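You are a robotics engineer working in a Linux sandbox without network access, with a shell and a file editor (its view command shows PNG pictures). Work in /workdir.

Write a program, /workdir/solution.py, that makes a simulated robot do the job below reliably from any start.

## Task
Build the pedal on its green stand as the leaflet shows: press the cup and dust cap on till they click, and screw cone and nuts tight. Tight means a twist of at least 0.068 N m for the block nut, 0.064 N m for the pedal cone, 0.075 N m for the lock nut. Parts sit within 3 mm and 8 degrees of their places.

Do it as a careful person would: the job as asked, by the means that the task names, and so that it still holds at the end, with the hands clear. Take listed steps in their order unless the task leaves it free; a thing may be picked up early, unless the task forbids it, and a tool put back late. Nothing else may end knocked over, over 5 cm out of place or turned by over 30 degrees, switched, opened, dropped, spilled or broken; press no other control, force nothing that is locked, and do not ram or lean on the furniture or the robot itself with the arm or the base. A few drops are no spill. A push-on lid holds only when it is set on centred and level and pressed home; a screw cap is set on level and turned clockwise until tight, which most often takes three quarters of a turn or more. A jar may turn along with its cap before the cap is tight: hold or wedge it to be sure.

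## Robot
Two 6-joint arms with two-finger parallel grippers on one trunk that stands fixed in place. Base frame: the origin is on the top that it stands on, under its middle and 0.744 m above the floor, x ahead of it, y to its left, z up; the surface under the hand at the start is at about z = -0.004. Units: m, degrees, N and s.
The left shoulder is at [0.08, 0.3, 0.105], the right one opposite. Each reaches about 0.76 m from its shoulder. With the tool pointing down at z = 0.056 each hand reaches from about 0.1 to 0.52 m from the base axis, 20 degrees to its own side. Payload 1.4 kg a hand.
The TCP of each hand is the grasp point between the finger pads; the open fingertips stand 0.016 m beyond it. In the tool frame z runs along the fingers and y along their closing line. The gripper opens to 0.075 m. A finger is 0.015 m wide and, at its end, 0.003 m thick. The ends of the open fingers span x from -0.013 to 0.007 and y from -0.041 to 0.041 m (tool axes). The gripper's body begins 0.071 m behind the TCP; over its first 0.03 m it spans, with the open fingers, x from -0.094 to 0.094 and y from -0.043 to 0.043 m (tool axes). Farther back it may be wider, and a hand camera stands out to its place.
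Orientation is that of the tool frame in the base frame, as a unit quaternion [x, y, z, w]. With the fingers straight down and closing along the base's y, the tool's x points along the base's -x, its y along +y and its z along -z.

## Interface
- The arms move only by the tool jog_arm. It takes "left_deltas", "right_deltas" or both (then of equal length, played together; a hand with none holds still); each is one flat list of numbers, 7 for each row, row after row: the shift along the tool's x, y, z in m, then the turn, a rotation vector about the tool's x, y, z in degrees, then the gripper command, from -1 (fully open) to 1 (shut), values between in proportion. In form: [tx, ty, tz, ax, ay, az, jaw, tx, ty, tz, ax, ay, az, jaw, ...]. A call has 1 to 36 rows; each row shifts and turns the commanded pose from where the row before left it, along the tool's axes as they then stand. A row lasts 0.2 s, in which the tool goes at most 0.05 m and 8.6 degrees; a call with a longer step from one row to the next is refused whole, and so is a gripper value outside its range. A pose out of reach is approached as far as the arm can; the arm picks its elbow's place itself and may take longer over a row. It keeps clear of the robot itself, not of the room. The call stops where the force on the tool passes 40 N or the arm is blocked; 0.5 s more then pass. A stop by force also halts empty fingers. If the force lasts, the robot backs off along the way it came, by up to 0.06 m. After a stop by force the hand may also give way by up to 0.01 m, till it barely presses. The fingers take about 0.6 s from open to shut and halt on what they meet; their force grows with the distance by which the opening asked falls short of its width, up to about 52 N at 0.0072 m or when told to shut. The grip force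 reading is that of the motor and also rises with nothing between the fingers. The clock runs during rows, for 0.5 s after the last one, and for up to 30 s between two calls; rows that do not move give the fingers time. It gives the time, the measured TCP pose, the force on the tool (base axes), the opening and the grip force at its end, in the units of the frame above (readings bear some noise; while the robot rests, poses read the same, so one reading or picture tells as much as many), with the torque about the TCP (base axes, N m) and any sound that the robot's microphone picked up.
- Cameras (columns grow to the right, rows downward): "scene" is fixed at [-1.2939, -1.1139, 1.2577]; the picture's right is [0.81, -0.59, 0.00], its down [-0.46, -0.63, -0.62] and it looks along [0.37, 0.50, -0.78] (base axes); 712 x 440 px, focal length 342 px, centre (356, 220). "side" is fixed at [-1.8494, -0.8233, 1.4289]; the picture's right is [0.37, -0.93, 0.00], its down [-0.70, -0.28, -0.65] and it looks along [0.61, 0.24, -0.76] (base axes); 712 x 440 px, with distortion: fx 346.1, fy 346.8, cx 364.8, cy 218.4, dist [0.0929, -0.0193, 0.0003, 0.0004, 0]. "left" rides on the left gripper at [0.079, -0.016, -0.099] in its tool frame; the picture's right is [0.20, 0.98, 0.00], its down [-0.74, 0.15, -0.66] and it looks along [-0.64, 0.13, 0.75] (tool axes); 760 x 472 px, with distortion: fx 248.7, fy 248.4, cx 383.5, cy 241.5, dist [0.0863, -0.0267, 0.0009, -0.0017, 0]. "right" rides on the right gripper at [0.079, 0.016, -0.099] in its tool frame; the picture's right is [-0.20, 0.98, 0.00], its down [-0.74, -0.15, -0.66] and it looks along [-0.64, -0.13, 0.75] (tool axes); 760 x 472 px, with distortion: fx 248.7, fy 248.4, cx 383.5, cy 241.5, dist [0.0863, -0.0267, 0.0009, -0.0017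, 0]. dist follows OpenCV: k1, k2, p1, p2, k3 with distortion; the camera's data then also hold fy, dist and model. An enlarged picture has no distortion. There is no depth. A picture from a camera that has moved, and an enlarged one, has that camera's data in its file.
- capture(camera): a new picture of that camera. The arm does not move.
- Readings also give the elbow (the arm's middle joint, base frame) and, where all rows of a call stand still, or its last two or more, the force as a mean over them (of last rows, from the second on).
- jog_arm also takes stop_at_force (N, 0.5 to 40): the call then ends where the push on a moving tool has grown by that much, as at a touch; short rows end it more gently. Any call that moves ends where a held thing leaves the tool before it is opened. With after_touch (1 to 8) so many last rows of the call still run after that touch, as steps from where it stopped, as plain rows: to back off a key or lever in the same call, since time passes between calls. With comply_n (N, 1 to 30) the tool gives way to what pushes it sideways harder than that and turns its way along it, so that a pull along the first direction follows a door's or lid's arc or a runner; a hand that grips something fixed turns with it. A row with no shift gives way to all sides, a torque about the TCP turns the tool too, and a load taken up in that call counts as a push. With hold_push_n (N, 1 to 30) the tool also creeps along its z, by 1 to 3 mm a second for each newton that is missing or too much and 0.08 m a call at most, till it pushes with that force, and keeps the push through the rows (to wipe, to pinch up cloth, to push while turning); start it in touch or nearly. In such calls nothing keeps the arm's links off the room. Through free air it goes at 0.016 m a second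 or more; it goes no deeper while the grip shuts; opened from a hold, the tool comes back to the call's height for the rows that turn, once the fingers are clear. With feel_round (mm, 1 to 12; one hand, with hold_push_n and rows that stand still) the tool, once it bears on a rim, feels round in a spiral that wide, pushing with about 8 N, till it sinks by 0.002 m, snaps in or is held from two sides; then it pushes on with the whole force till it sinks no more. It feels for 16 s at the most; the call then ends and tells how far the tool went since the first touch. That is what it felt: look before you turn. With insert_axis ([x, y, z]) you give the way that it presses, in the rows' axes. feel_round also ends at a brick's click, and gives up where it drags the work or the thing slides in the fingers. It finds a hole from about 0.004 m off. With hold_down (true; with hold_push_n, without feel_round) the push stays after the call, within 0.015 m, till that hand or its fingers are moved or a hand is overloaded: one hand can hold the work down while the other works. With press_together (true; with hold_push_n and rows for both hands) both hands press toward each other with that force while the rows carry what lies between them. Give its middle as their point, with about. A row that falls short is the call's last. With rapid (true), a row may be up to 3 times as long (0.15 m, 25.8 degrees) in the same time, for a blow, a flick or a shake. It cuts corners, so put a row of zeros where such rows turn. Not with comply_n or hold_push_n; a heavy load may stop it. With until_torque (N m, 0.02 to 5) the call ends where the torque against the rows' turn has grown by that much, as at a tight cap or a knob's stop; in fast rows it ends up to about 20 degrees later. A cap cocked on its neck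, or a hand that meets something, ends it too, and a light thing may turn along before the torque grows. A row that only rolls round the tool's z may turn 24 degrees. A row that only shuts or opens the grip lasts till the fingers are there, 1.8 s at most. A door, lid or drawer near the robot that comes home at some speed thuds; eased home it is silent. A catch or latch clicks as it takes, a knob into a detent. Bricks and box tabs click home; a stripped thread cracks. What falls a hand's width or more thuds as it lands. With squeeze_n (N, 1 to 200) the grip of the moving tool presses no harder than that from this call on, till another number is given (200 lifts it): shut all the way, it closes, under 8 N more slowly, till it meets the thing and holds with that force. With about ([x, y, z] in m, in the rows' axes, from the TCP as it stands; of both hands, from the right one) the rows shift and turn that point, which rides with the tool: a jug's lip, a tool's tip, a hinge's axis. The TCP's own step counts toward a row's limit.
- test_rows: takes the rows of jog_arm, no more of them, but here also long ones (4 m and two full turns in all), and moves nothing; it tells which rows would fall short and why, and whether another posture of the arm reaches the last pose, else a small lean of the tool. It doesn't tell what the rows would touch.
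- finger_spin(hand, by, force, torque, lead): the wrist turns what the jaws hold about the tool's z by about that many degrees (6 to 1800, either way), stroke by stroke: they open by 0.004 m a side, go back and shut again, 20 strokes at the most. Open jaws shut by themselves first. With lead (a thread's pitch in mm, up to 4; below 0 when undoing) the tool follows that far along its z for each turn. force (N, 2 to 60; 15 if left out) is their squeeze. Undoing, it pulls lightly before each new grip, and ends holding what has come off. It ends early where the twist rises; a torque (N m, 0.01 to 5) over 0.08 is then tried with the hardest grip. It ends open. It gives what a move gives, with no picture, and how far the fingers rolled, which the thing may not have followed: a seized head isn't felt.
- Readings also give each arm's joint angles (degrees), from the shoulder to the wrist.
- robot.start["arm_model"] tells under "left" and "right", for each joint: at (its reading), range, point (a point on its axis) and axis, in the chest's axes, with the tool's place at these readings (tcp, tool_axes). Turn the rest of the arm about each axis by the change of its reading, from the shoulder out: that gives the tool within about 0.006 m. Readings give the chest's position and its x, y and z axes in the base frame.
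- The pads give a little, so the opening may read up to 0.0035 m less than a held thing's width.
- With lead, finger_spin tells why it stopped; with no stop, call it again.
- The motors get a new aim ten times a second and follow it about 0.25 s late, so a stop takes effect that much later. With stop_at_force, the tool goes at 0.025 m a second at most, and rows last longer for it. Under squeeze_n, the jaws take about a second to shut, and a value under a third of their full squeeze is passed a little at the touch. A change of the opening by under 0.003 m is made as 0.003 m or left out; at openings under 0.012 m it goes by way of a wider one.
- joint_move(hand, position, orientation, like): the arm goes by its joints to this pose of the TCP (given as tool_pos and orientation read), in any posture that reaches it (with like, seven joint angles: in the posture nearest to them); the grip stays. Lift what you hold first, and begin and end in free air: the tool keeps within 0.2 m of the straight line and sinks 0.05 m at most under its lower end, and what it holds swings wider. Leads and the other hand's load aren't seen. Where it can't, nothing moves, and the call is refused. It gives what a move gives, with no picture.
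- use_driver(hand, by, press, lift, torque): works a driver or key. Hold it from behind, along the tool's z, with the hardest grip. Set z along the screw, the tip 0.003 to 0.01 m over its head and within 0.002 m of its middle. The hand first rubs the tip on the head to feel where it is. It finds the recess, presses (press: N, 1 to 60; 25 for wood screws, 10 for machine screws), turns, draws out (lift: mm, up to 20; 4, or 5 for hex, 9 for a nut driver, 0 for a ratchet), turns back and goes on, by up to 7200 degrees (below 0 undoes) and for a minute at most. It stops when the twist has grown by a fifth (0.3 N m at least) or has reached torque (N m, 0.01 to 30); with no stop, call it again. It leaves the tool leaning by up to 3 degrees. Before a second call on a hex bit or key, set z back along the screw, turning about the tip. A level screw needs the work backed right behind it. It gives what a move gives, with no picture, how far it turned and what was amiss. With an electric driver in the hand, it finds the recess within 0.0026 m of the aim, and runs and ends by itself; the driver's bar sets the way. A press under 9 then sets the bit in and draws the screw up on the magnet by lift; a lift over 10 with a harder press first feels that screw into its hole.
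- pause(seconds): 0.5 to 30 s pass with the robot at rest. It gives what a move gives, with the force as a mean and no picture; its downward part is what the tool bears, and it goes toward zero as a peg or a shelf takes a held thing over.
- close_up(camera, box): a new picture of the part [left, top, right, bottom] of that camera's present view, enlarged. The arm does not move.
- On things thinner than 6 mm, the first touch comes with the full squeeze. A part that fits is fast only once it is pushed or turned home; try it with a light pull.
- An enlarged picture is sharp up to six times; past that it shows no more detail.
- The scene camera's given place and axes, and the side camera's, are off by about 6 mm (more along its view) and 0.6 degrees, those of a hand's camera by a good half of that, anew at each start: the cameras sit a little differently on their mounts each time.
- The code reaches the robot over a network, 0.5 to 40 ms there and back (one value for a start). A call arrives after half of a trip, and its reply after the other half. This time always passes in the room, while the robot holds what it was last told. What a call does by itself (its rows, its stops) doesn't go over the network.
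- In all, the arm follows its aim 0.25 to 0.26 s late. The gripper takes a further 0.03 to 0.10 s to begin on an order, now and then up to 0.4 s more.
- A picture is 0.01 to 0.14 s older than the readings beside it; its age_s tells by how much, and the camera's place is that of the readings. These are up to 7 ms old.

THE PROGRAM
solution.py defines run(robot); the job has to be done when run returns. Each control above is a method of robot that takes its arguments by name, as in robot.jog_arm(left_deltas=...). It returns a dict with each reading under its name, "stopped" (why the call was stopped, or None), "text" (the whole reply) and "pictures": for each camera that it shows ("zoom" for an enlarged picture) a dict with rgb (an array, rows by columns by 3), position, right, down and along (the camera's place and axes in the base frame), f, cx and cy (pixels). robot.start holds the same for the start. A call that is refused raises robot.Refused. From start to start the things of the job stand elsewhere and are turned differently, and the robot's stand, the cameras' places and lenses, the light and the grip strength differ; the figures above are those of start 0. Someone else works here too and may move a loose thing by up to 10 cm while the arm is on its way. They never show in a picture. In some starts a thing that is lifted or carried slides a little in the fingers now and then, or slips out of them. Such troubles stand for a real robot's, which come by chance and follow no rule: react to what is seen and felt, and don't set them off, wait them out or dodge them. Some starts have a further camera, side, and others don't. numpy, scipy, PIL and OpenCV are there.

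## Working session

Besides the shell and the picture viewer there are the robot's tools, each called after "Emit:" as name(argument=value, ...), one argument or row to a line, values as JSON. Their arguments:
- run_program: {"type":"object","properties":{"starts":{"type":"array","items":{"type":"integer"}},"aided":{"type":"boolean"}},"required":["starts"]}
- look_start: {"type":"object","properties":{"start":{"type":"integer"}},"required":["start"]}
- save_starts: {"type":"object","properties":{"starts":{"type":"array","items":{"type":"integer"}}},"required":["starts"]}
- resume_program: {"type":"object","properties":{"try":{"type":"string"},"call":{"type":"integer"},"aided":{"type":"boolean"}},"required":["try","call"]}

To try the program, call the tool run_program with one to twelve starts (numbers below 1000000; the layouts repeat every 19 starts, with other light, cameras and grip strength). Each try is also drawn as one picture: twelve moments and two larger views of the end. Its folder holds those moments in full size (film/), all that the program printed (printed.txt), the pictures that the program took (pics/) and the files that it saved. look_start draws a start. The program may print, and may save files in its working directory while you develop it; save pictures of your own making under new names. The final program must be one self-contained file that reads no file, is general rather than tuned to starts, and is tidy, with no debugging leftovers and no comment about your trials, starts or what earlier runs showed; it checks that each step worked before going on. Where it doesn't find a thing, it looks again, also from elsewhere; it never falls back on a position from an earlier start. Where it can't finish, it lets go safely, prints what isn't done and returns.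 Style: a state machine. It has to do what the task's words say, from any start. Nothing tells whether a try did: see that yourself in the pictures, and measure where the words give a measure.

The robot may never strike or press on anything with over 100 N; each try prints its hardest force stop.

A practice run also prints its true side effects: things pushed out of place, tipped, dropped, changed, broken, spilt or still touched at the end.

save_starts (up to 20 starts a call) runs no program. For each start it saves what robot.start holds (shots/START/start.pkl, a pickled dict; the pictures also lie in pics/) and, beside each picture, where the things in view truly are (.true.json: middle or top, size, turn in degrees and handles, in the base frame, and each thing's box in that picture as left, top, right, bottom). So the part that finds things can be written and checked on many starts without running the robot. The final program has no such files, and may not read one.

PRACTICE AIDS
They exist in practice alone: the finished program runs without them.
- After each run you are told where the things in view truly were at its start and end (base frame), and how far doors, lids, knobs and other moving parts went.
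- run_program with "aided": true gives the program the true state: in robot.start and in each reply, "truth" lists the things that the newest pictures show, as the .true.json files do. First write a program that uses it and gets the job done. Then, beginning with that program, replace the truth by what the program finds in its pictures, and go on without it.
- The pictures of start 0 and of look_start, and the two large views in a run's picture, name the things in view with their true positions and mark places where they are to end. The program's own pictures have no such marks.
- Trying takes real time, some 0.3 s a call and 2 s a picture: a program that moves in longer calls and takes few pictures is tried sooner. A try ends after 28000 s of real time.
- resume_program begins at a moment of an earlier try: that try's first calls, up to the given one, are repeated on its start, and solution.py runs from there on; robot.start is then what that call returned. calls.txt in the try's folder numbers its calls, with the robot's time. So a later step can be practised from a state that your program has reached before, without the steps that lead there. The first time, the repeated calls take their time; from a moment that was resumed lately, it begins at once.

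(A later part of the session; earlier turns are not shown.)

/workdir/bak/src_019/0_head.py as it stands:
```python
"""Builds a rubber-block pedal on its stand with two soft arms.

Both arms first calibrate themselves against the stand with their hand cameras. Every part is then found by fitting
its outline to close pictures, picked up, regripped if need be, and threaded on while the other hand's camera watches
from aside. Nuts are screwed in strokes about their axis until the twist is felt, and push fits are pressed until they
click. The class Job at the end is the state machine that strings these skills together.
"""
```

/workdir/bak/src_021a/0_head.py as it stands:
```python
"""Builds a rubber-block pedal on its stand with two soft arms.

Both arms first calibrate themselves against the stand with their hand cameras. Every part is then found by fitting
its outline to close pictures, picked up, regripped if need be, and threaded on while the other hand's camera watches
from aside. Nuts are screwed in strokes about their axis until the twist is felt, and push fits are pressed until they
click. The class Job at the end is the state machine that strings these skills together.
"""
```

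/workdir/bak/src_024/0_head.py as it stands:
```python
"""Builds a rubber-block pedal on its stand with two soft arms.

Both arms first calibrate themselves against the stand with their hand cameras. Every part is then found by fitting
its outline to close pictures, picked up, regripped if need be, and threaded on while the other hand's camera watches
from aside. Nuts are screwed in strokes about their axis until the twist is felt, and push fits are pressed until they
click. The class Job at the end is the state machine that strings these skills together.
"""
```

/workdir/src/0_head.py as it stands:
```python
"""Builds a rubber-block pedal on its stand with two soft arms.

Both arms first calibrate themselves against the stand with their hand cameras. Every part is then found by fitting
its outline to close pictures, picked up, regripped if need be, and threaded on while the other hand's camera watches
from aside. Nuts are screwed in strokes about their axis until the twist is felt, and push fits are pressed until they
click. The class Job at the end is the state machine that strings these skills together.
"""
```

```bash
cd /workdir && cp -r src bak/src_027 && python3 dev/build.py rec WALL_LIMIT=10000 && ls -la solution.py && wc -l solution.py && cat dev/build.py
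```

```text
-rw-r--r-- 1 agent agent 148252 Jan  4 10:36 solution.py
2849 solution.py
import glob,re,sys
out=''
for f in sorted(glob.glob('/workdir/src/[0-9a-z]*.py')):
    s=re.sub(r'^from [a-z]_\w+ import \*\n','',open(f).read(),flags=re.M).strip('\n')
    out+=s+('\n' if f.endswith('0_head.py') else '\n\n\n')
args=[]
for n in sys.argv[1:]:
    if n.endswith('.pkl'):
        import base64,zlib; args+=['CK=%r'%base64.b64encode(zlib.compress(open(n,'rb').read())),'CKCALL='+re.findall(r'ck(\d+)',n)[0]]
    else: args.append(n)
if not args: out=re.sub(r'^.*# DEV\n','',out,flags=re.M)
for n in args: out+=(open(f'/workdir/dev/{n}.py').read() if '=' not in n else n+'\n')+'\n'
open('/workdir/solution.py','w').write(out.rstrip('\n')+'\n')
compile(out,'solution.py','exec')
```

Emit:
run_program(
  starts=[21,23,29,89,52,53,44,45,49,60,66,16],
  aided=true,
)

```text
start 21: the program ran to its end; ended at 2800 s after 1975 calls; force stops 0; side effects: none; picture: runs/028_start21/film.png
truly, at the start (base frame, m): chrome barrel middle [0.444, 0.179, 0.042], turned -129.0 degrees; tread block middle [0.271, 0.16, 0.042], turned 14.0 degrees; tread block middle [0.548, 0.23, 0.042], turned 169.0 degrees; end plate middle [0.392, 0.265, 0.013], turned -129.0 degrees; ball cage middle [0.267, -0.044, 0.012], turned -129.0 degrees; block nut middle [0.467, 0.32, 0.012], turned -129.0 degrees; block nut middle [0.428, 0.351, 0.012], turned -129.0 degrees; pedal cup middle [0.34, 0.012, 0.009], turned -109.0 degrees; dust cap middle [0.065, -0.055, 0.003], turned -95.0 degrees; pedal stand middle [0.333, 0.12, 0.085], turned -129.0 degrees; rubber-block footpedal board middle [0.333, 0.12, 0.003], turned -129.0 degrees; leaflet middle [0.54, -0.08, 0.123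], turned -125.0 degrees; green work shorts middle [0.675, 0.508, 0.024], its own corners (two of the hem, then the upper outer ends) [[0.712, 0.537, -0.008], [0.605, 0.61, -0.008], [0.54, 0.528, -0.004], [0.64, 0.416, -0.007]], the middle of its top edge [0.603, 0.539, -0.008], 18% lying open; wire frame middle [0.505, 0.335, -0.261], turned -39.0 degrees; nose cup middle [0.346, 0.337, -0.283], turned -129.0 degrees; reflector bracket middle [0.267, 0.25, -0.265], turned 141.0 degrees
truly, at the end (base frame, m): chrome barrel middle [0.334, 0.12, 0.098], turned -131.0 degrees; tread block middle [0.349, 0.14, 0.098], turned 51.0 degrees; tread block middle [0.317, 0.1, 0.098], turned 142.0 degrees; end plate middle [0.333, 0.12, 0.14], turned -129.0 degrees; block nut middle [0.317, 0.1, 0.144], turned 144.0 degrees; block nut middle [0.35, 0.14, 0.144], turned 33.0 degrees; pedal cup middle [0.334, 0.12, 0.143], turned -87.0 degrees; dust cap middle [0.334, 0.12, 0.158], turned 160.0 degrees; pedal stand middle [0.334, 0.12, 0.085], turned -129.0 degrees; rubber-block footpedal board middle [0.334, 0.12, 0.003], turned -129.0 degrees; leaflet middle [0.54, -0.08, 0.123], turned -125.0 degrees
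The barrel is in place.
The tread block is in place.
The tread block is in place.
The end plate is in place.
FIX: the left arm has fallen short
The block nut is in place.
The block nut is in place.
The cup is in place.
The ball cage is in place.
The cone is in place.
The washer is in place.
The lock nut is in place.
The dust cap is in place.
The pedal is built.

start 23: the program ran to its end; ended at 3506 s after 2664 calls; force stops 1, the hardest at 40 N; side effects: none; picture: runs/028_start23/film.png
truly, at the start (base frame, m): chrome barrel middle [0.483, 0.143, 0.05], turned -143.0 degrees; tread block middle [0.274, 0.17, 0.05], turned 159.0 degrees; tread block middle [0.61, 0.235, 0.05], turned -7.0 degrees; end plate middle [0.454, 0.24, 0.021], turned -143.0 degrees; ball cage middle [0.255, -0.028, 0.02], turned -143.0 degrees; block nut middle [0.541, 0.274, 0.02], turned -143.0 degrees; block nut middle [0.511, 0.314, 0.02], turned -143.0 degrees; pedal cup middle [0.343, -0.019, 0.017], turned 148.0 degrees; pedal cone middle [0.207, -0.064, 0.02], turned -143.0 degrees; dust cap middle [0.116, -0.057, 0.011], turned 132.0 degrees; pedal stand middle [0.361, 0.114, 0.093], turned -143.0 degrees; rubber-block footpedal board middle [0.361, 0.114, 0.011], turned -143.0 degrees; leaflet middle [0.595, -0.057, 0.131], turned -149.0 degrees; green work shorts middle [0.79, 0.403, 0.032], its own corners (two of the hem, then the upper outer ends) [[0.833, 0.422, 0.0], [0.748, 0.52, 0.0], [0.665, 0.457, 0.004], [0.733, 0.323, 0.0]], the middle of its top edge [0.728, 0.451, 0.0], 18% lying open; sprung saddle board middle [0.349, 0.13, -0.276], turned -143.0 degrees
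truly, at the end (base frame, m): chrome barrel middle [0.361, 0.114, 0.106], turned -152.0 degrees; tread block middle [0.34, 0.099, 0.106], turned 125.0 degrees; tread block middle [0.382, 0.129, 0.106], turned -52.0 degrees; end plate middle [0.361, 0.115, 0.147], turned -144.0 degrees; block nut middle [0.34, 0.099, 0.152], turned 140.0 degrees; block nut middle [0.382, 0.13, 0.152], turned 85.0 degrees; pedal cup middle [0.361, 0.114, 0.151], turned -177.0 degrees; dust cap middle [0.361, 0.114, 0.165], turned -138.0 degrees; pedal stand middle [0.361, 0.114, 0.093], turned -144.0 degrees; rubber-block footpedal board middle [0.361, 0.114, 0.011], turned -143.0 degrees; leaflet middle [0.595, -0.057, 0.131], turned -149.0 degrees
The barrel is in place.
REGRIP: the right arm has fallen short
REGRIP: the right arm has fallen short
The tread block is in place.
The tread block is in place.
The end plate is in place.
FIX: the fingers are not on the block nut
The block nut is in place.
The block nut is in place.
The cup is in place.
The ball cage is in place.
The cone is in place.
The washer is in place.
FIX: the left arm was stopped: stopped in row 4 (left hand): the force on the tool passed its limit at 40 N (the readings are from after the stop); the commanded pose is now the measured one
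The lock nut is in place.
The dust cap is in place.
The pedal is built.

start 29: the program ran to its end; ended at 3203 s after 2370 calls; force stops 0; side effects: none; picture: runs/028_start29/film.png
truly, at the start (base frame, m): chrome barrel middle [0.45, 0.164, 0.047], turned -123.0 degrees; tread block middle [0.369, 0.296, 0.047], turned 173.0 degrees; tread block middle [0.55, 0.216, 0.047], turned -1.0 degrees; end plate middle [0.389, 0.245, 0.018], turned -123.0 degrees; ball cage middle [0.296, -0.076, 0.017], turned -123.0 degrees; block nut middle [0.459, 0.307, 0.017], turned -123.0 degrees; block nut middle [0.417, 0.334, 0.017], turned -123.0 degrees; pedal cup middle [0.314, -0.006, 0.014], turned 6.0 degrees; pedal cone middle [0.263, -0.126, 0.017], turned -123.0 degrees; dust cap middle [0.218, -0.112, 0.02], turned -56.0 degrees; pedal stand middle [0.346, 0.094, 0.09], turned -123.0 degrees; rubber-block footpedal board middle [0.346, 0.094, 0.008], turned -123.0 degrees; leaflet middle [0.529, -0.1, 0.128], turned -124.0 degrees; green work shorts middle [0.648, 0.514, 0.029], its own corners (two of the hem, then the upper outer ends) [[0.681, 0.547, -0.003], [0.568, 0.609, -0.003], [0.511, 0.521, 0.001], [0.622, 0.419, -0.002]], the middle of its top edge [0.573, 0.538, -0.003], 18% lying open
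truly, at the end (base frame, m): chrome barrel middle [0.346, 0.094, 0.103], turned -133.0 degrees; tread block middle [0.36, 0.115, 0.103], turned 57.0 degrees; tread block middle [0.332, 0.072, 0.103], turned -33.0 degrees; end plate middle [0.346, 0.094, 0.145], turned -124.0 degrees; block nut middle [0.332, 0.072, 0.149], turned 91.0 degrees; block nut middle [0.36, 0.116, 0.149], turned 74.0 degrees; pedal cup middle [0.346, 0.094, 0.148], turned 70.0 degrees; dust cap middle [0.346, 0.094, 0.163], turned -24.0 degrees; pedal stand middle [0.346, 0.094, 0.09], turned -123.0 degrees; rubber-block footpedal board middle [0.346, 0.094, 0.008], turned -123.0 degrees; leaflet middle [0.529, -0.1, 0.128], turned -124.0 degrees
The barrel is in place.
The tread block is in place.
The tread block is in place.
The end plate is in place.
The block nut is in place.
The block nut is in place.
The cup is in place.
The ball cage is in place.
The cone is in place.
PUT_ON: the washer does not slide down
The washer is in place.
The lock nut is in place.
The dust cap is in place.
The pedal is built.

start 89: the program ran to its end; ended at 2984 s after 2127 calls; force stops 0; side effects: none; picture: runs/028_start89/film.png
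truly, at the start (base frame, m): chrome barrel middle [0.433, 0.164, 0.05], turned -128.0 degrees; tread block middle [0.47, 0.212, 0.05], turned -128.0 degrees; tread block middle [0.562, 0.335, 0.01], turned -37.0 degrees; end plate middle [0.379, 0.25, 0.02], turned -128.0 degrees; ball cage middle [0.26, -0.062, 0.02], turned -128.0 degrees; block nut middle [0.454, 0.306, 0.02], turned -128.0 degrees; block nut middle [0.414, 0.337, 0.02], turned -128.0 degrees; pedal cup middle [0.374, 0.015, 0.017], turned 63.0 degrees; pedal cone middle [0.223, -0.109, 0.02], turned -128.0 degrees; dust cap middle [0.109, -0.104, 0.011], turned 106.0 degrees; pedal stand middle [0.324, 0.104, 0.093], turned -128.0 degrees; rubber-block footpedal board middle [0.324, 0.104, 0.011], turned -128.0 degrees; leaflet middle [0.579, 0.018, 0.131], turned -119.0 degrees; green work shorts middle [0.659, 0.498, 0.032], its own corners (two of the hem, then the upper outer ends) [[0.695, 0.527, 0.0], [0.587, 0.599, 0.0], [0.524, 0.516, 0.004], [0.626, 0.405, 0.0]], the middle of its top edge [0.586, 0.527, 0.0], 18% lying open
truly, at the end (base frame, m): chrome barrel middle [0.324, 0.103, 0.106], turned -138.0 degrees; tread block middle [0.339, 0.124, 0.106], turned -127.0 degrees; tread block middle [0.308, 0.082, 0.106], turned -127.0 degrees; end plate middle [0.323, 0.103, 0.147], turned -128.0 degrees; block nut middle [0.308, 0.083, 0.152], turned 156.0 degrees; block nut middle [0.34, 0.124, 0.152], turned 74.0 degrees; pedal cup middle [0.324, 0.103, 0.15], turned 7.0 degrees; dust cap middle [0.324, 0.103, 0.165], turned 171.0 degrees; pedal stand middle [0.324, 0.103, 0.093], turned -128.0 degrees; rubber-block footpedal board middle [0.324, 0.103, 0.011], turned -128.0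 degrees
The barrel is in place.
The tread block is in place.
The tread block is in place.
The end plate is in place.
The block nut is in place.
The block nut is in place.
The cup is in place.
The ball cage is in place.
The cone is in place.
The washer is in place.
The lock nut is in place.
The dust cap is in place.
The pedal is built.

start 52: the program ran to its end; ended at 3258 s after 2229 calls; force stops 0; side effects: none; picture: runs/028_start52/film.png
truly, at the start (base frame, m): chrome barrel middle [0.349, 0.173, 0.043], turned -98.0 degrees; tread block middle [0.195, 0.029, 0.043], turned -152.0 degrees; tread block middle [0.475, 0.264, 0.005], turned 75.0 degrees; end plate middle [0.26, 0.221, 0.014], turned -98.0 degrees; block nut middle [0.297, 0.307, 0.013], turned -98.0 degrees; pedal cup middle [0.37, -0.039, 0.01], turned 67.0 degrees; dust cap middle [0.38, -0.173, 0.004], turned 71.0 degrees; pedal stand middle [0.283, 0.066, 0.086], turned -98.0 degrees; rubber-block footpedal board middle [0.283, 0.066, 0.004], turned -98.0 degrees; green work shorts middle [0.381, 0.574, 0.025], its own corners (two of the hem, then the upper outer ends) [[0.398, 0.617, -0.007], [0.269, 0.627, -0.007], [0.255, 0.523, -0.003], [0.398, 0.477, -0.006]], the middle of its top edge [0.304, 0.564, -0.007], 18% lying open; leaflet middle [0.548, 0.031, 0.124], turned -96.0 degrees
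truly, at the end (base frame, m): chrome barrel middle [0.283, 0.067, 0.099], turned -103.0 degrees; tread block middle [0.288, 0.092, 0.099], turned 170.0 degrees; tread block middle [0.279, 0.041, 0.099], turned 170.0 degrees; end plate middle [0.283, 0.068, 0.141], turned -100.0 degrees; block nut middle [0.287, 0.093, 0.145], turned 49.0 degrees; block nut middle [0.279, 0.041, 0.145], turned 75.0 degrees; pedal cup middle [0.283, 0.067, 0.144], turned 19.0 degrees; dust cap middle [0.283, 0.067, 0.159], turned 162.0 degrees; pedal stand middle [0.283, 0.067, 0.086], turned -99.0 degrees; rubber-block footpedal board middle [0.283, 0.067, 0.004], turned -98.0 degrees; leaflet middle [0.547, 0.03, 0.124], turned -96.0 degrees
The barrel is in place.
The tread block is in place.
REGRIP: the right arm has fallen short
REGRIP: the right arm has fallen short
REGRIP: the right arm has fallen short
REGRIP: the tread block cannot be regripped
REGRIP: the right arm has fallen short
REGRIP: the right arm has fallen short
The tread block is in place.
The end plate is in place.
The block nut is in place.
The block nut is in place.
The cup is in place.
The ball cage is in place.
The cone is in place.
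The washer is in place.
The lock nut is in place.
The dust cap is in place.
The pedal is built.

start 53: the program ran to its end; ended at 3092 s after 2163 calls; force stops 0; side effects: none; picture: runs/028_start53/film.png
truly, at the start (base frame, m): chrome barrel middle [0.415, 0.18, 0.045], turned -125.0 degrees; tread block middle [0.454, 0.154, 0.045], turned 72.0 degrees; tread block middle [0.333, 0.37, 0.033], turned 73.0 degrees; end plate middle [0.357, 0.263, 0.015], turned -125.0 degrees; block nut middle [0.43, 0.323, 0.015], turned -125.0 degrees; block nut middle [0.389, 0.351, 0.015], turned -125.0 degrees; pedal cup middle [0.427, 0.042, 0.0], turned 40.0 degrees; dust cap middle [0.262, -0.205, 0.006], turned 68.0 degrees; pedal stand middle [0.308, 0.115, 0.088], turned -125.0 degrees; rubber-block footpedal board middle [0.308, 0.115, 0.006], turned -125.0 degrees; leaflet middle [0.507, -0.062, 0.126], turned -129.0 degrees; green work shorts middle [0.626, 0.522, 0.027], its own corners (two of the hem, then the upper outer ends) [[0.661, 0.553, -0.005], [0.55, 0.621, -0.005], [0.49, 0.535, -0.001], [0.597, 0.429, -0.005]], the middle of its top edge [0.552, 0.549, -0.005], 18% lying open
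truly, at the end (base frame, m): chrome barrel middle [0.308, 0.115, 0.101], turned -151.0 degrees; tread block middle [0.323, 0.135, 0.101], turned 55.0 degrees; tread block middle [0.293, 0.093, 0.101], turned 55.0 degrees; end plate middle [0.308, 0.114, 0.142], turned -126.0 degrees; block nut middle [0.293, 0.093, 0.147], turned 51.0 degrees; block nut middle [0.323, 0.136, 0.147], turned 83.0 degrees; pedal cup middle [0.308, 0.114, 0.145], turned 39.0 degrees; dust cap middle [0.308, 0.114, 0.16], turned 55.0 degrees; pedal stand middle [0.308, 0.114, 0.088], turned -125.0 degrees; rubber-block footpedal board middle [0.308, 0.115, 0.006], turned -125.0 degrees; leaflet middle [0.507, -0.062, 0.126], turned -129.0 degrees
The barrel is in place.
PICK: the tread block is not where it was
PICK: the tread block has moved
PICK: the tread block has moved
The tread block is in place.
The tread block is in place.
The end plate is in place.
The block nut is in place.
The block nut is in place.
The cup is in place.
The ball cage is in place.
The cone is in place.
The washer is in place.
The lock nut is in place.
The dust cap is in place.
The pedal is built.

start 44: the program ran to its end; ended at 3144 s after 2145 calls; force stops 0; side effects: none; picture: runs/028_start44/film.png
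truly, at the start (base frame, m): chrome barrel middle [0.431, 0.17, 0.044], turned -95.0 degrees; tread block middle [0.362, 0.144, 0.044], turned -4.0 degrees; tread block middle [0.223, 0.311, 0.006], turned -94.0 degrees; end plate middle [0.339, 0.213, 0.014], turned -95.0 degrees; ball cage middle [0.408, -0.114, 0.014], turned -95.0 degrees; block nut middle [0.371, 0.3, 0.013], turned -95.0 degrees; block nut middle [0.322, 0.304, 0.013], turned -95.0 degrees; pedal cup middle [0.456, -0.037, 0.011], turned 5.0 degrees; pedal cone middle [0.403, -0.174, 0.013], turned -95.0 degrees; dust cap middle [0.335, -0.215, 0.017], turned 175.0 degrees; pedal stand middle [0.372, 0.06, 0.086], turned -95.0 degrees; rubber-block footpedal board middle [0.372, 0.06, 0.004], turned -95.0 degrees; green work shorts middle [0.439, 0.572, 0.025], its own corners (two of the hem, then the upper outer ends) [[0.453, 0.617, -0.007], [0.324, 0.618, -0.007], [0.316, 0.514, -0.003], [0.462, 0.477, -0.006]], the middle of its top edge [0.362, 0.558, -0.007], 18% lying open; leaflet middle [0.635, -0.035, 0.124], turned -90.0 degrees; nose spring middle [0.4, -0.274, -0.264], turned -95.0 degrees; saddle spring middle [0.318, -0.262, -0.261], turned -95.0 degrees
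truly, at the end (base frame, m): chrome barrel middle [0.373, 0.059, 0.1], turned -97.0 degrees; tread block middle [0.375, 0.085, 0.1], turned -100.0 degrees; tread block middle [0.37, 0.033, 0.1], turned -5.0 degrees; end plate middle [0.372, 0.059, 0.141], turned -96.0 degrees; ball cage middle [0.373, 0.059, 0.146], turned -78.0 degrees; copper washer middle [0.372, 0.059, 0.159], turned -62.0 degrees; block nut middle [0.375, 0.085, 0.146], turned 129.0 degrees; block nut middle [0.37, 0.033, 0.146], turned 138.0 degrees; pedal cup middle [0.372, 0.059, 0.144], turned -6.0 degrees; pedal cone middle [0.372, 0.059, 0.153], turned -51.0 degrees; dust cap middle [0.372, 0.059, 0.159], turned -168.0 degrees; pedal stand middle [0.372, 0.059, 0.086], turned -95.0 degrees; rubber-block footpedal board middle [0.373, 0.059, 0.004], turned -95.0 degrees
The barrel is in place.
The tread block is in place.
The tread block is in place.
The end plate is in place.
The block nut is in place.
The block nut is in place.
The cup is in place.
The ball cage is in place.
FIX: the fingers are not on the cone
The cone is in place.
The washer is in place.
The lock nut is in place.
The dust cap is in place.
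The pedal is built.

start 45: the program ran to its end; ended at 3012 s after 2141 calls; force stops 1, the hardest at 40 N; side effects: none; picture: runs/028_start45/film.png
truly, at the start (base frame, m): chrome barrel middle [0.426, 0.172, 0.048], turned -122.0 degrees; tread block middle [0.261, 0.186, 0.048], turned 52.0 degrees; tread block middle [0.524, 0.282, 0.048], turned 127.0 degrees; end plate middle [0.363, 0.252, 0.018], turned -122.0 degrees; ball cage middle [0.277, -0.071, 0.018], turned -122.0 degrees; block nut middle [0.431, 0.315, 0.017], turned -122.0 degrees; block nut middle [0.389, 0.341, 0.017], turned -122.0 degrees; pedal cup middle [0.361, -0.009, 0.015], turned -24.0 degrees; pedal cone middle [0.245, -0.122, 0.017], turned -122.0 degrees; dust cap middle [0.064, -0.152, 0.008], turned -72.0 degrees; pedal stand middle [0.323, 0.1, 0.09], turned -122.0 degrees; rubber-block footpedal board middle [0.323, 0.1, 0.008], turned -122.0 degrees; green work shorts middle [0.615, 0.527, 0.029], its own corners (two of the hem, then the upper outer ends) [[0.647, 0.56, -0.003], [0.533, 0.62, -0.003], [0.479, 0.531, 0.001], [0.592, 0.431, -0.002]], the middle of its top edge [0.54, 0.549, -0.003], 18% lying open; leaflet middle [0.531, -0.046, 0.128], turned -119.0 degrees
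truly, at the end (base frame, m): chrome barrel middle [0.323, 0.1, 0.104], turned -120.0 degrees; tread block middle [0.31, 0.078, 0.104], turned 63.0 degrees; tread block middle [0.337, 0.122, 0.104], turned 56.0 degrees; end plate middle [0.324, 0.1, 0.145], turned -122.0 degrees; block nut middle [0.309, 0.078, 0.15], turned 142.0 degrees; block nut middle [0.337, 0.122, 0.15], turned -177.0 degrees; pedal cup middle [0.323, 0.1, 0.148], turned 7.0 degrees; dust cap middle [0.323, 0.1, 0.163], turned -111.0 degrees; pedal stand middle [0.323, 0.1, 0.09], turned -122.0 degrees; rubber-block footpedal board middle [0.323, 0.1, 0.008], turned -122.0 degrees; leaflet middle [0.531, -0.046, 0.128], turned -119.0 degrees
The barrel is in place.
The tread block is in place.
The tread block is in place.
The end plate is in place.
The block nut is in place.
The block nut is in place.
The cup is in place.
The ball cage is in place.
The cone is in place.
The washer is in place.
The lock nut is in place.
PUT_ON: the left arm has no free way
PUT_ON: the left arm has no free way
RECOVER: the left arm has fallen short
The dust cap is in place.
The pedal is built.

start 49: the program ran to its end; ended at 3149 s after 2140 calls; force stops 0; side effects: none; picture: runs/028_start49/film.png
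truly, at the start (base frame, m): chrome barrel middle [0.396, 0.143, 0.042], turned -95.0 degrees; tread block middle [0.259, 0.052, 0.042], turned -30.0 degrees; tread block middle [0.386, 0.343, 0.03], turned 156.0 degrees; end plate middle [0.304, 0.186, 0.012], turned -95.0 degrees; ball cage middle [0.373, -0.141, 0.012], turned -95.0 degrees; block nut middle [0.336, 0.273, 0.012], turned -95.0 degrees; pedal cup middle [0.425, -0.027, 0.009], turned -179.0 degrees; pedal cone middle [0.368, -0.201, 0.012], turned -95.0 degrees; dust cap middle [0.431, -0.294, 0.003], turned 45.0 degrees; green work shorts middle [0.403, 0.545, 0.024], its own corners (two of the hem, then the upper outer ends) [[0.417, 0.59, -0.008], [0.288, 0.591, -0.008], [0.28, 0.487, -0.004], [0.426, 0.45, -0.008]], the middle of its top edge [0.326, 0.531, -0.008], 18% lying open; pedal stand middle [0.337, 0.033, 0.085], turned -95.0 degrees; rubber-block footpedal board middle [0.337, 0.033, 0.003], turned -95.0 degrees; leaflet middle [0.621, -0.036, 0.123], turned -93.0 degrees
truly, at the end (base frame, m): chrome barrel middle [0.337, 0.032, 0.098], turned -93.0 degrees; tread block middle [0.34, 0.058, 0.098], turned 174.0 degrees; tread block middle [0.335, 0.006, 0.098], turned 85.0 degrees; end plate middle [0.337, 0.033, 0.139], turned -96.0 degrees; copper washer middle [0.337, 0.032, 0.158], turned -79.0 degrees; block nut middle [0.34, 0.058, 0.144], turned 118.0 degrees; block nut middle [0.335, 0.007, 0.144], turned 133.0 degrees; pedal cup middle [0.338, 0.033, 0.142], turned -166.0 degrees; dust cap middle [0.338, 0.033, 0.157], turned 170.0 degrees; pedal stand middle [0.338, 0.033, 0.085], turned -95.0 degrees; rubber-block footpedal board middle [0.337, 0.032, 0.003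], turned -95.0 degrees; green work shorts middle [0.403, 0.545, 0.024], its own corners (two of the hem, then the upper outer ends) [[0.417, 0.59, -0.008], [0.288, 0.591, -0.008], [0.28, 0.487, -0.004], [0.426, 0.45, -0.008]], the middle of its top edge [0.326, 0.531, -0.008], 18% lying open
The barrel is in place.
The tread block is in place.
The tread block is in place.
The end plate is in place.
FIX: the left arm was stopped: stopped in row 2 (left hand): the held thing left the tool; the commanded pose is now the measured one
The block nut is in place.
The block nut is in place.
The cup is in place.
The ball cage is in place.
The cone is in place.
The washer is in place.
The lock nut is in place.
The dust cap is in place.
The pedal is built.

start 60: the program ran to its end; ended at 2976 s after 2069 calls; force stops 0; side effects: none; picture: runs/028_start60/film.png
truly, at the start (base frame, m): chrome barrel middle [0.38, 0.237, 0.044], turned -84.0 degrees; tread block middle [0.397, 0.283, 0.044], turned -32.0 degrees; tread block middle [0.239, 0.413, 0.032], turned 178.0 degrees; ball cage middle [0.409, -0.046, 0.014], turned -84.0 degrees; block nut middle [0.297, 0.355, 0.014], turned -84.0 degrees; pedal cup middle [0.435, 0.062, 0.011], turned 106.0 degrees; pedal cone middle [0.415, -0.106, 0.014], turned -84.0 degrees; dust cap middle [0.529, -0.087, 0.005], turned 173.0 degrees; pedal stand middle [0.342, 0.118, 0.087], turned -84.0 degrees; rubber-block footpedal board middle [0.342, 0.118, 0.005], turned -84.0 degrees; leaflet middle [0.632, 0.047, 0.125], turned -87.0 degrees; green work shorts middle [0.315, 0.634, 0.026], its own corners (two of the hem, then the upper outer ends) [[0.32, 0.68, -0.006], [0.192, 0.658, -0.006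], [0.204, 0.555, -0.002], [0.354, 0.544, -0.005]], the middle of its top edge [0.242, 0.606, -0.006], 18% lying open; saddle spring middle [0.347, -0.208, -0.26], turned -84.0 degrees; wire frame middle [0.314, 0.391, -0.259], turned 6.0 degrees; nose spring middle [0.43, -0.205, -0.264], turned -84.0 degrees; saddle spring middle [0.268, -0.217, -0.26], turned -84.0 degrees
truly, at the end (base frame, m): chrome barrel middle [0.341, 0.118, 0.1], turned -93.0 degrees; tread block middle [0.339, 0.143, 0.1], turned -88.0 degrees; tread block middle [0.344, 0.092, 0.1], turned 5.0 degrees; end plate middle [0.342, 0.118, 0.142], turned -85.0 degrees; block nut middle [0.344, 0.092, 0.146], turned 65.0 degrees; block nut middle [0.339, 0.143, 0.146], turned 128.0 degrees; pedal cup middle [0.342, 0.118, 0.145], turned 155.0 degrees; dust cap middle [0.342, 0.118, 0.16], turned -118.0 degrees; pedal stand middle [0.342, 0.118, 0.087], turned -85.0 degrees; rubber-block footpedal board middle [0.342, 0.118, 0.005], turned -84.0 degrees
The barrel is in place.
The tread block is in place.
The tread block is in place.
The end plate is in place.
The block nut is in place.
The block nut is in place.
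The cup is in place.
The ball cage is in place.
The cone is in place.
The washer is in place.
The lock nut is in place.
The dust cap is in place.
The pedal is built.

start 66: the program ran to its end; ended at 3250 s after 2265 calls; force stops 0; side effects: shorts was pushed out of place; shorts is still touched; picture: runs/028_start66/film.png
truly, at the start (base frame, m): chrome barrel middle [0.397, 0.157, 0.043], turned -95.0 degrees; tread block middle [0.251, 0.217, 0.043], turned -7.0 degrees; tread block middle [0.443, 0.317, 0.043], turned 170.0 degrees; end plate middle [0.306, 0.201, 0.014], turned -95.0 degrees; ball cage middle [0.371, -0.127, 0.013], turned -95.0 degrees; block nut middle [0.339, 0.288, 0.013], turned -95.0 degrees; block nut middle [0.289, 0.293, 0.013], turned -95.0 degrees; pedal cup middle [0.418, 0.0, 0.01], turned -135.0 degrees; pedal cone middle [0.365, -0.186, 0.013], turned -95.0 degrees; dust cap middle [0.321, -0.262, 0.004], turned 173.0 degrees; pedal stand middle [0.337, 0.047, 0.086], turned -95.0 degrees; rubber-block footpedal board middle [0.337, 0.047, 0.004], turned -95.0 degrees; green work shorts middle [0.41, 0.559, 0.025], its own corners (two of the hem, then the upper outer ends) [[0.425, 0.603, -0.007], [0.295, 0.606, -0.007], [0.286, 0.502, -0.003], [0.431, 0.463, -0.006]], the middle of its top edge [0.333, 0.546, -0.007], 18% lying open; leaflet middle [0.592, -0.004, 0.124], turned -101.0 degrees; nose spring middle [0.361, -0.286, -0.265], turned -95.0 degrees; saddle spring middle [0.279, -0.274, -0.261], turned -95.0 degrees
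truly, at the end (base frame, m): chrome barrel middle [0.337, 0.047, 0.099], turned -107.0 degrees; tread block middle [0.334, 0.021, 0.099], turned -6.0 degrees; tread block middle [0.339, 0.073, 0.099], turned 84.0 degrees; end plate middle [0.337, 0.047, 0.141], turned -96.0 degrees; copper washer middle [0.337, 0.047, 0.159], turned -83.0 degrees; block nut middle [0.34, 0.073, 0.145], turned 162.0 degrees; block nut middle [0.334, 0.021, 0.145], turned 125.0 degrees; pedal cup middle [0.337, 0.047, 0.144], turned -100.0 degrees; pedal cone middle [0.337, 0.047, 0.153], turned -51.0 degrees; lock nut middle [0.337, 0.047, 0.163], turned -65.0 degrees; dust cap middle [0.321, -0.262, 0.004], turned 173.0 degrees; green work shorts middle [0.445, 0.568, 0.012], its own corners (two of the hem, then the upper outer ends) [[0.45, 0.611, -0.007], [0.289, 0.59, -0.007], [0.319, 0.495, -0.002], [0.463, 0.47, -0.006]], the middle of its top edge [0.364, 0.545, -0.006], 19% lying open; pedal stand middle [0.337, 0.047, 0.086], turned -96.0 degrees; rubber-block footpedal board middle [0.337, 0.047, 0.004], turned -95.0 degrees
The barrel is in place.
The tread block is in place.
The tread block is in place.
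The end plate is in place.
The block nut is in place.
The block nut is in place.
The cup is in place.
The ball cage is in place.
The cone is in place.
The washer is in place.
The lock nut is in place.
PICK: the left arm has fallen short
PICK: the left arm has fallen short
PICK: the fingers do not get to the dust cap
PICK: the left arm has fallen short
PICK: the left arm has fallen short
PICK: the fingers do not get to the dust cap
PICK: the left arm has fallen short
dev limit at dust cap

start 16: the program ran to its end; ended at 2905 s after 2042 calls; force stops 0; side effects: none; picture: runs/028_start16/film.png
truly, at the start (base frame, m): chrome barrel middle [0.439, 0.12, 0.043], turned -101.0 degrees; tread block middle [0.285, -0.039, 0.043], turned 110.0 degrees; tread block middle [0.413, 0.324, 0.031], turned -66.0 degrees; end plate middle [0.353, 0.173, 0.013], turned -101.0 degrees; ball cage middle [0.384, -0.159, 0.013], turned -101.0 degrees; block nut middle [0.395, 0.256, 0.013], turned -101.0 degrees; block nut middle [0.345, 0.266, 0.013], turned -101.0 degrees; pedal cup middle [0.438, -0.03, 0.01], turned 139.0 degrees; pedal cone middle [0.372, -0.218, 0.013], turned -101.0 degrees; dust cap middle [0.253, -0.273, 0.004], turned 123.0 degrees; leaflet middle [0.596, -0.128, 0.124], turned -94.0 degrees; green work shorts middle [0.493, 0.519, 0.025], its own corners (two of the hem, then the upper outer ends) [[0.512, 0.561, -0.008], [0.383, 0.578, -0.008], [0.364, 0.475, -0.003], [0.504, 0.421, -0.007]], the middle of its top edge [0.415, 0.513, -0.008], 18% lying open; pedal stand middle [0.368, 0.017, 0.086], turned -101.0 degrees; rubber-block footpedal board middle [0.368, 0.017, 0.004], turned -101.0 degrees; nose spring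 middle [0.358, -0.317, -0.265], turned -101.0 degrees; saddle spring middle [0.277, -0.296, -0.261], turned -101.0 degrees
truly, at the end (base frame, m): chrome barrel middle [0.368, 0.017, 0.099], turned -102.0 degrees; tread block middle [0.373, 0.042, 0.099], turned 169.0 degrees; tread block middle [0.363, -0.009, 0.099], turned 169.0 degrees; end plate middle [0.368, 0.017, 0.14], turned -102.0 degrees; block nut middle [0.374, 0.042, 0.145], turned 116.0 degrees; block nut middle [0.363, -0.009, 0.145], turned 118.0 degrees; pedal cup middle [0.368, 0.017, 0.143], turned 126.0 degrees; dust cap middle [0.368, 0.017, 0.158], turned -148.0 degrees; pedal stand middle [0.368, 0.017, 0.086], turned -102.0 degrees; rubber-block footpedal board middle [0.368, 0.016, 0.004], turned -101.0 degrees; leaflet middle [0.596, -0.128, 0.124], turned -94.0 degrees
The barrel is in place.
PUT_ON: the tread block has slid in the fingers
The tread block is in place.
The tread block is in place.
The end plate is in place.
The block nut is in place.
The block nut is in place.
The cup is in place.
The ball cage is in place.
The cone is in place.
The washer is in place.
The lock nut is in place.
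The dust cap is in place.
The pedal is built.
```

```bash
cd /workdir
grep -h SETBACK runs/028*/log.txt | sed -E 's/^\[[^]]*\] SETBACK //' | cut -c1-90 | sort | uniq -c; cd dev; ./st '028*' 2>&1 | tail -40
```

```text
      1 FIX Setback('the fingers are not on the block nut')
      1 FIX Setback('the fingers are not on the cone')
      1 FIX Setback('the left arm has fallen short')
      1 FIX Setback('the left arm was stopped: stopped in row 2 (left hand): the held thing left t
      1 FIX Setback('the left arm was stopped: stopped in row 4 (left hand): the force on the tool
      2 PICK Setback('the fingers do not get to the dust cap')
      5 PICK Setback('the left arm has fallen short')
      2 PICK Setback('the tread block has moved')
      1 PICK Setback('the tread block is not where it was')
      2 PUT_ON Setback('the left arm has no free way')
      1 PUT_ON Setback('the tread block has slid in the fingers')
      1 PUT_ON Setback('the washer does not slide down')
      1 RECOVER Setback('the left arm has fallen short')
      1 REGRIP Impasse('the tread block cannot be regripped')
      7 REGRIP Setback('the right arm has fallen short')
barrel  set_u162 find161 pick34 put_o39 check0 [238 396s 708w 109c p95]
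tread block  pick52 put_o44 check0 [316 492s 882w 126c p117]
tread block  pick37 put_o52 check0 [385 581s 1059w 142c p141]
end plate  pick48 put_o44 check0 [473 673s 1205w 154c p168]
block nut  pick52 put_o28 check0 fix338 [721 1091s 2419w 191c p225]
block nut  pick43 put_o32 check0 fix364 [1012 1530s 3785w 223c p276]
cup  pick34 put_o49 check0 fix!snap 44 [1126 1657s 4019w 243c p307]
ball cage  pick55 put_o49 check13 [1232 1774s 4200w 261c p337]
cone  pick37 put_o36 check0 fix318 [1464 2165s 5194w 295c p389]
washer  pick51 put_o45 check0 [1552 2261s 5377w 313c p413]
lock nut  pick42 put_o50 check0 fix358 [1848 2711s 6336w 352c p476]
dust cap  pick63 put_o0 regri64 put_o78 check0 fix!snap 46 [2059 2962s 6750w 403c p526]
 finis14 <END p526> [2069 2976s 6759w 404c p526]
# 028_start66
barrel  set_u176 find190 pick62 put_o49 check0 [298 477s 837w 146c p113]
tread block  pick57 put_o52 check3 [401 589s 1033w 162c p145]
tread block  pick44 put_o52 check0 [481 685s 1207w 181c p170]
end plate  pick43 put_o45 check0 [562 773s 1347w 196c p197]
block nut  pick48 put_o45 check0 fix331 [814 1197s 2626w 234c p252]
block nut  pick35 put_o36 check0 fix336 [1066 1604s 3590w 270c p304]
cup  pick49 put_o45 check0 fix!snap 47 [1197 1745s 3876w 294c p343]
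ball cage  pick47 put_o59 check12 [1310 1863s 4100w 313c p378]
cone  pick48 put_o71 check0 fix335 [1626 2317s 5144w 352c p448]
washer  pick47 put_o46 check0 [1717 2410s 5379w 375c p482]
lock nut  pick53 put_o41 check0 fix337 [1991 2841s 6334w 412c p533]
 pick33 <the left arm has fallen short p536> recov7 pick30 <the left arm has fallen short p538> recov35 pick58 <the fingers do not get to the dust cap p549> recov7 pick34 <the left arm has fallen short p553> recov7 pick25 <the left arm has fallen short p556> recov41 pick58 <the fingers do not get to the dust cap p565> recov7 pick27 <the left arm has fallen short p571> recov8 pick32 <TIME UP p574> <END p574> [2265 3250s 10023w 461c p574]
# 028_start89
barrel  set_u186 find62 pick50 put_o42 check0 [221 340s 640w 88c p78]
tread block  pick52 put_o40 check0 [303 432s 803w 102c p102]
tread block  pick60 put_o0 regri50 put_o72 check0 [440 614s 1144w 143c p136]
end plate  pick53 put_o0 regri49 put_o84 check0 [599 800s 1444w 180c p179]
block nut  pick50 put_o30 check0 fix344 [864 1224s 2564w 215c p235]
block nut  pick41 put_o39 check0 fix314 [1107 1618s 3418w 252c p290]
cup  pick48 put_o36 check0 fix!snap 55 [1227 1757s 3671w 272c p317]
ball cage  pick37 put_o45 check12 [1305 1851s 3830w 290c p338]
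cone  pick47 put_o54 check0 fix360 [1613 2312s 5086w 331c p402]
washer  pick51 put_o35 check0 [1691 2398s 5259w 347c p424]
lock nut  pick54 put_o51 check0 fix303 [1960 2806s 6517w 387c p482]
dust cap  pick53 put_o64 check0 fix!snap 46 [2117 2969s 6888w 409c p520]
 finis15 <END p520> [2127 2984s 6897w 410c p520]
```

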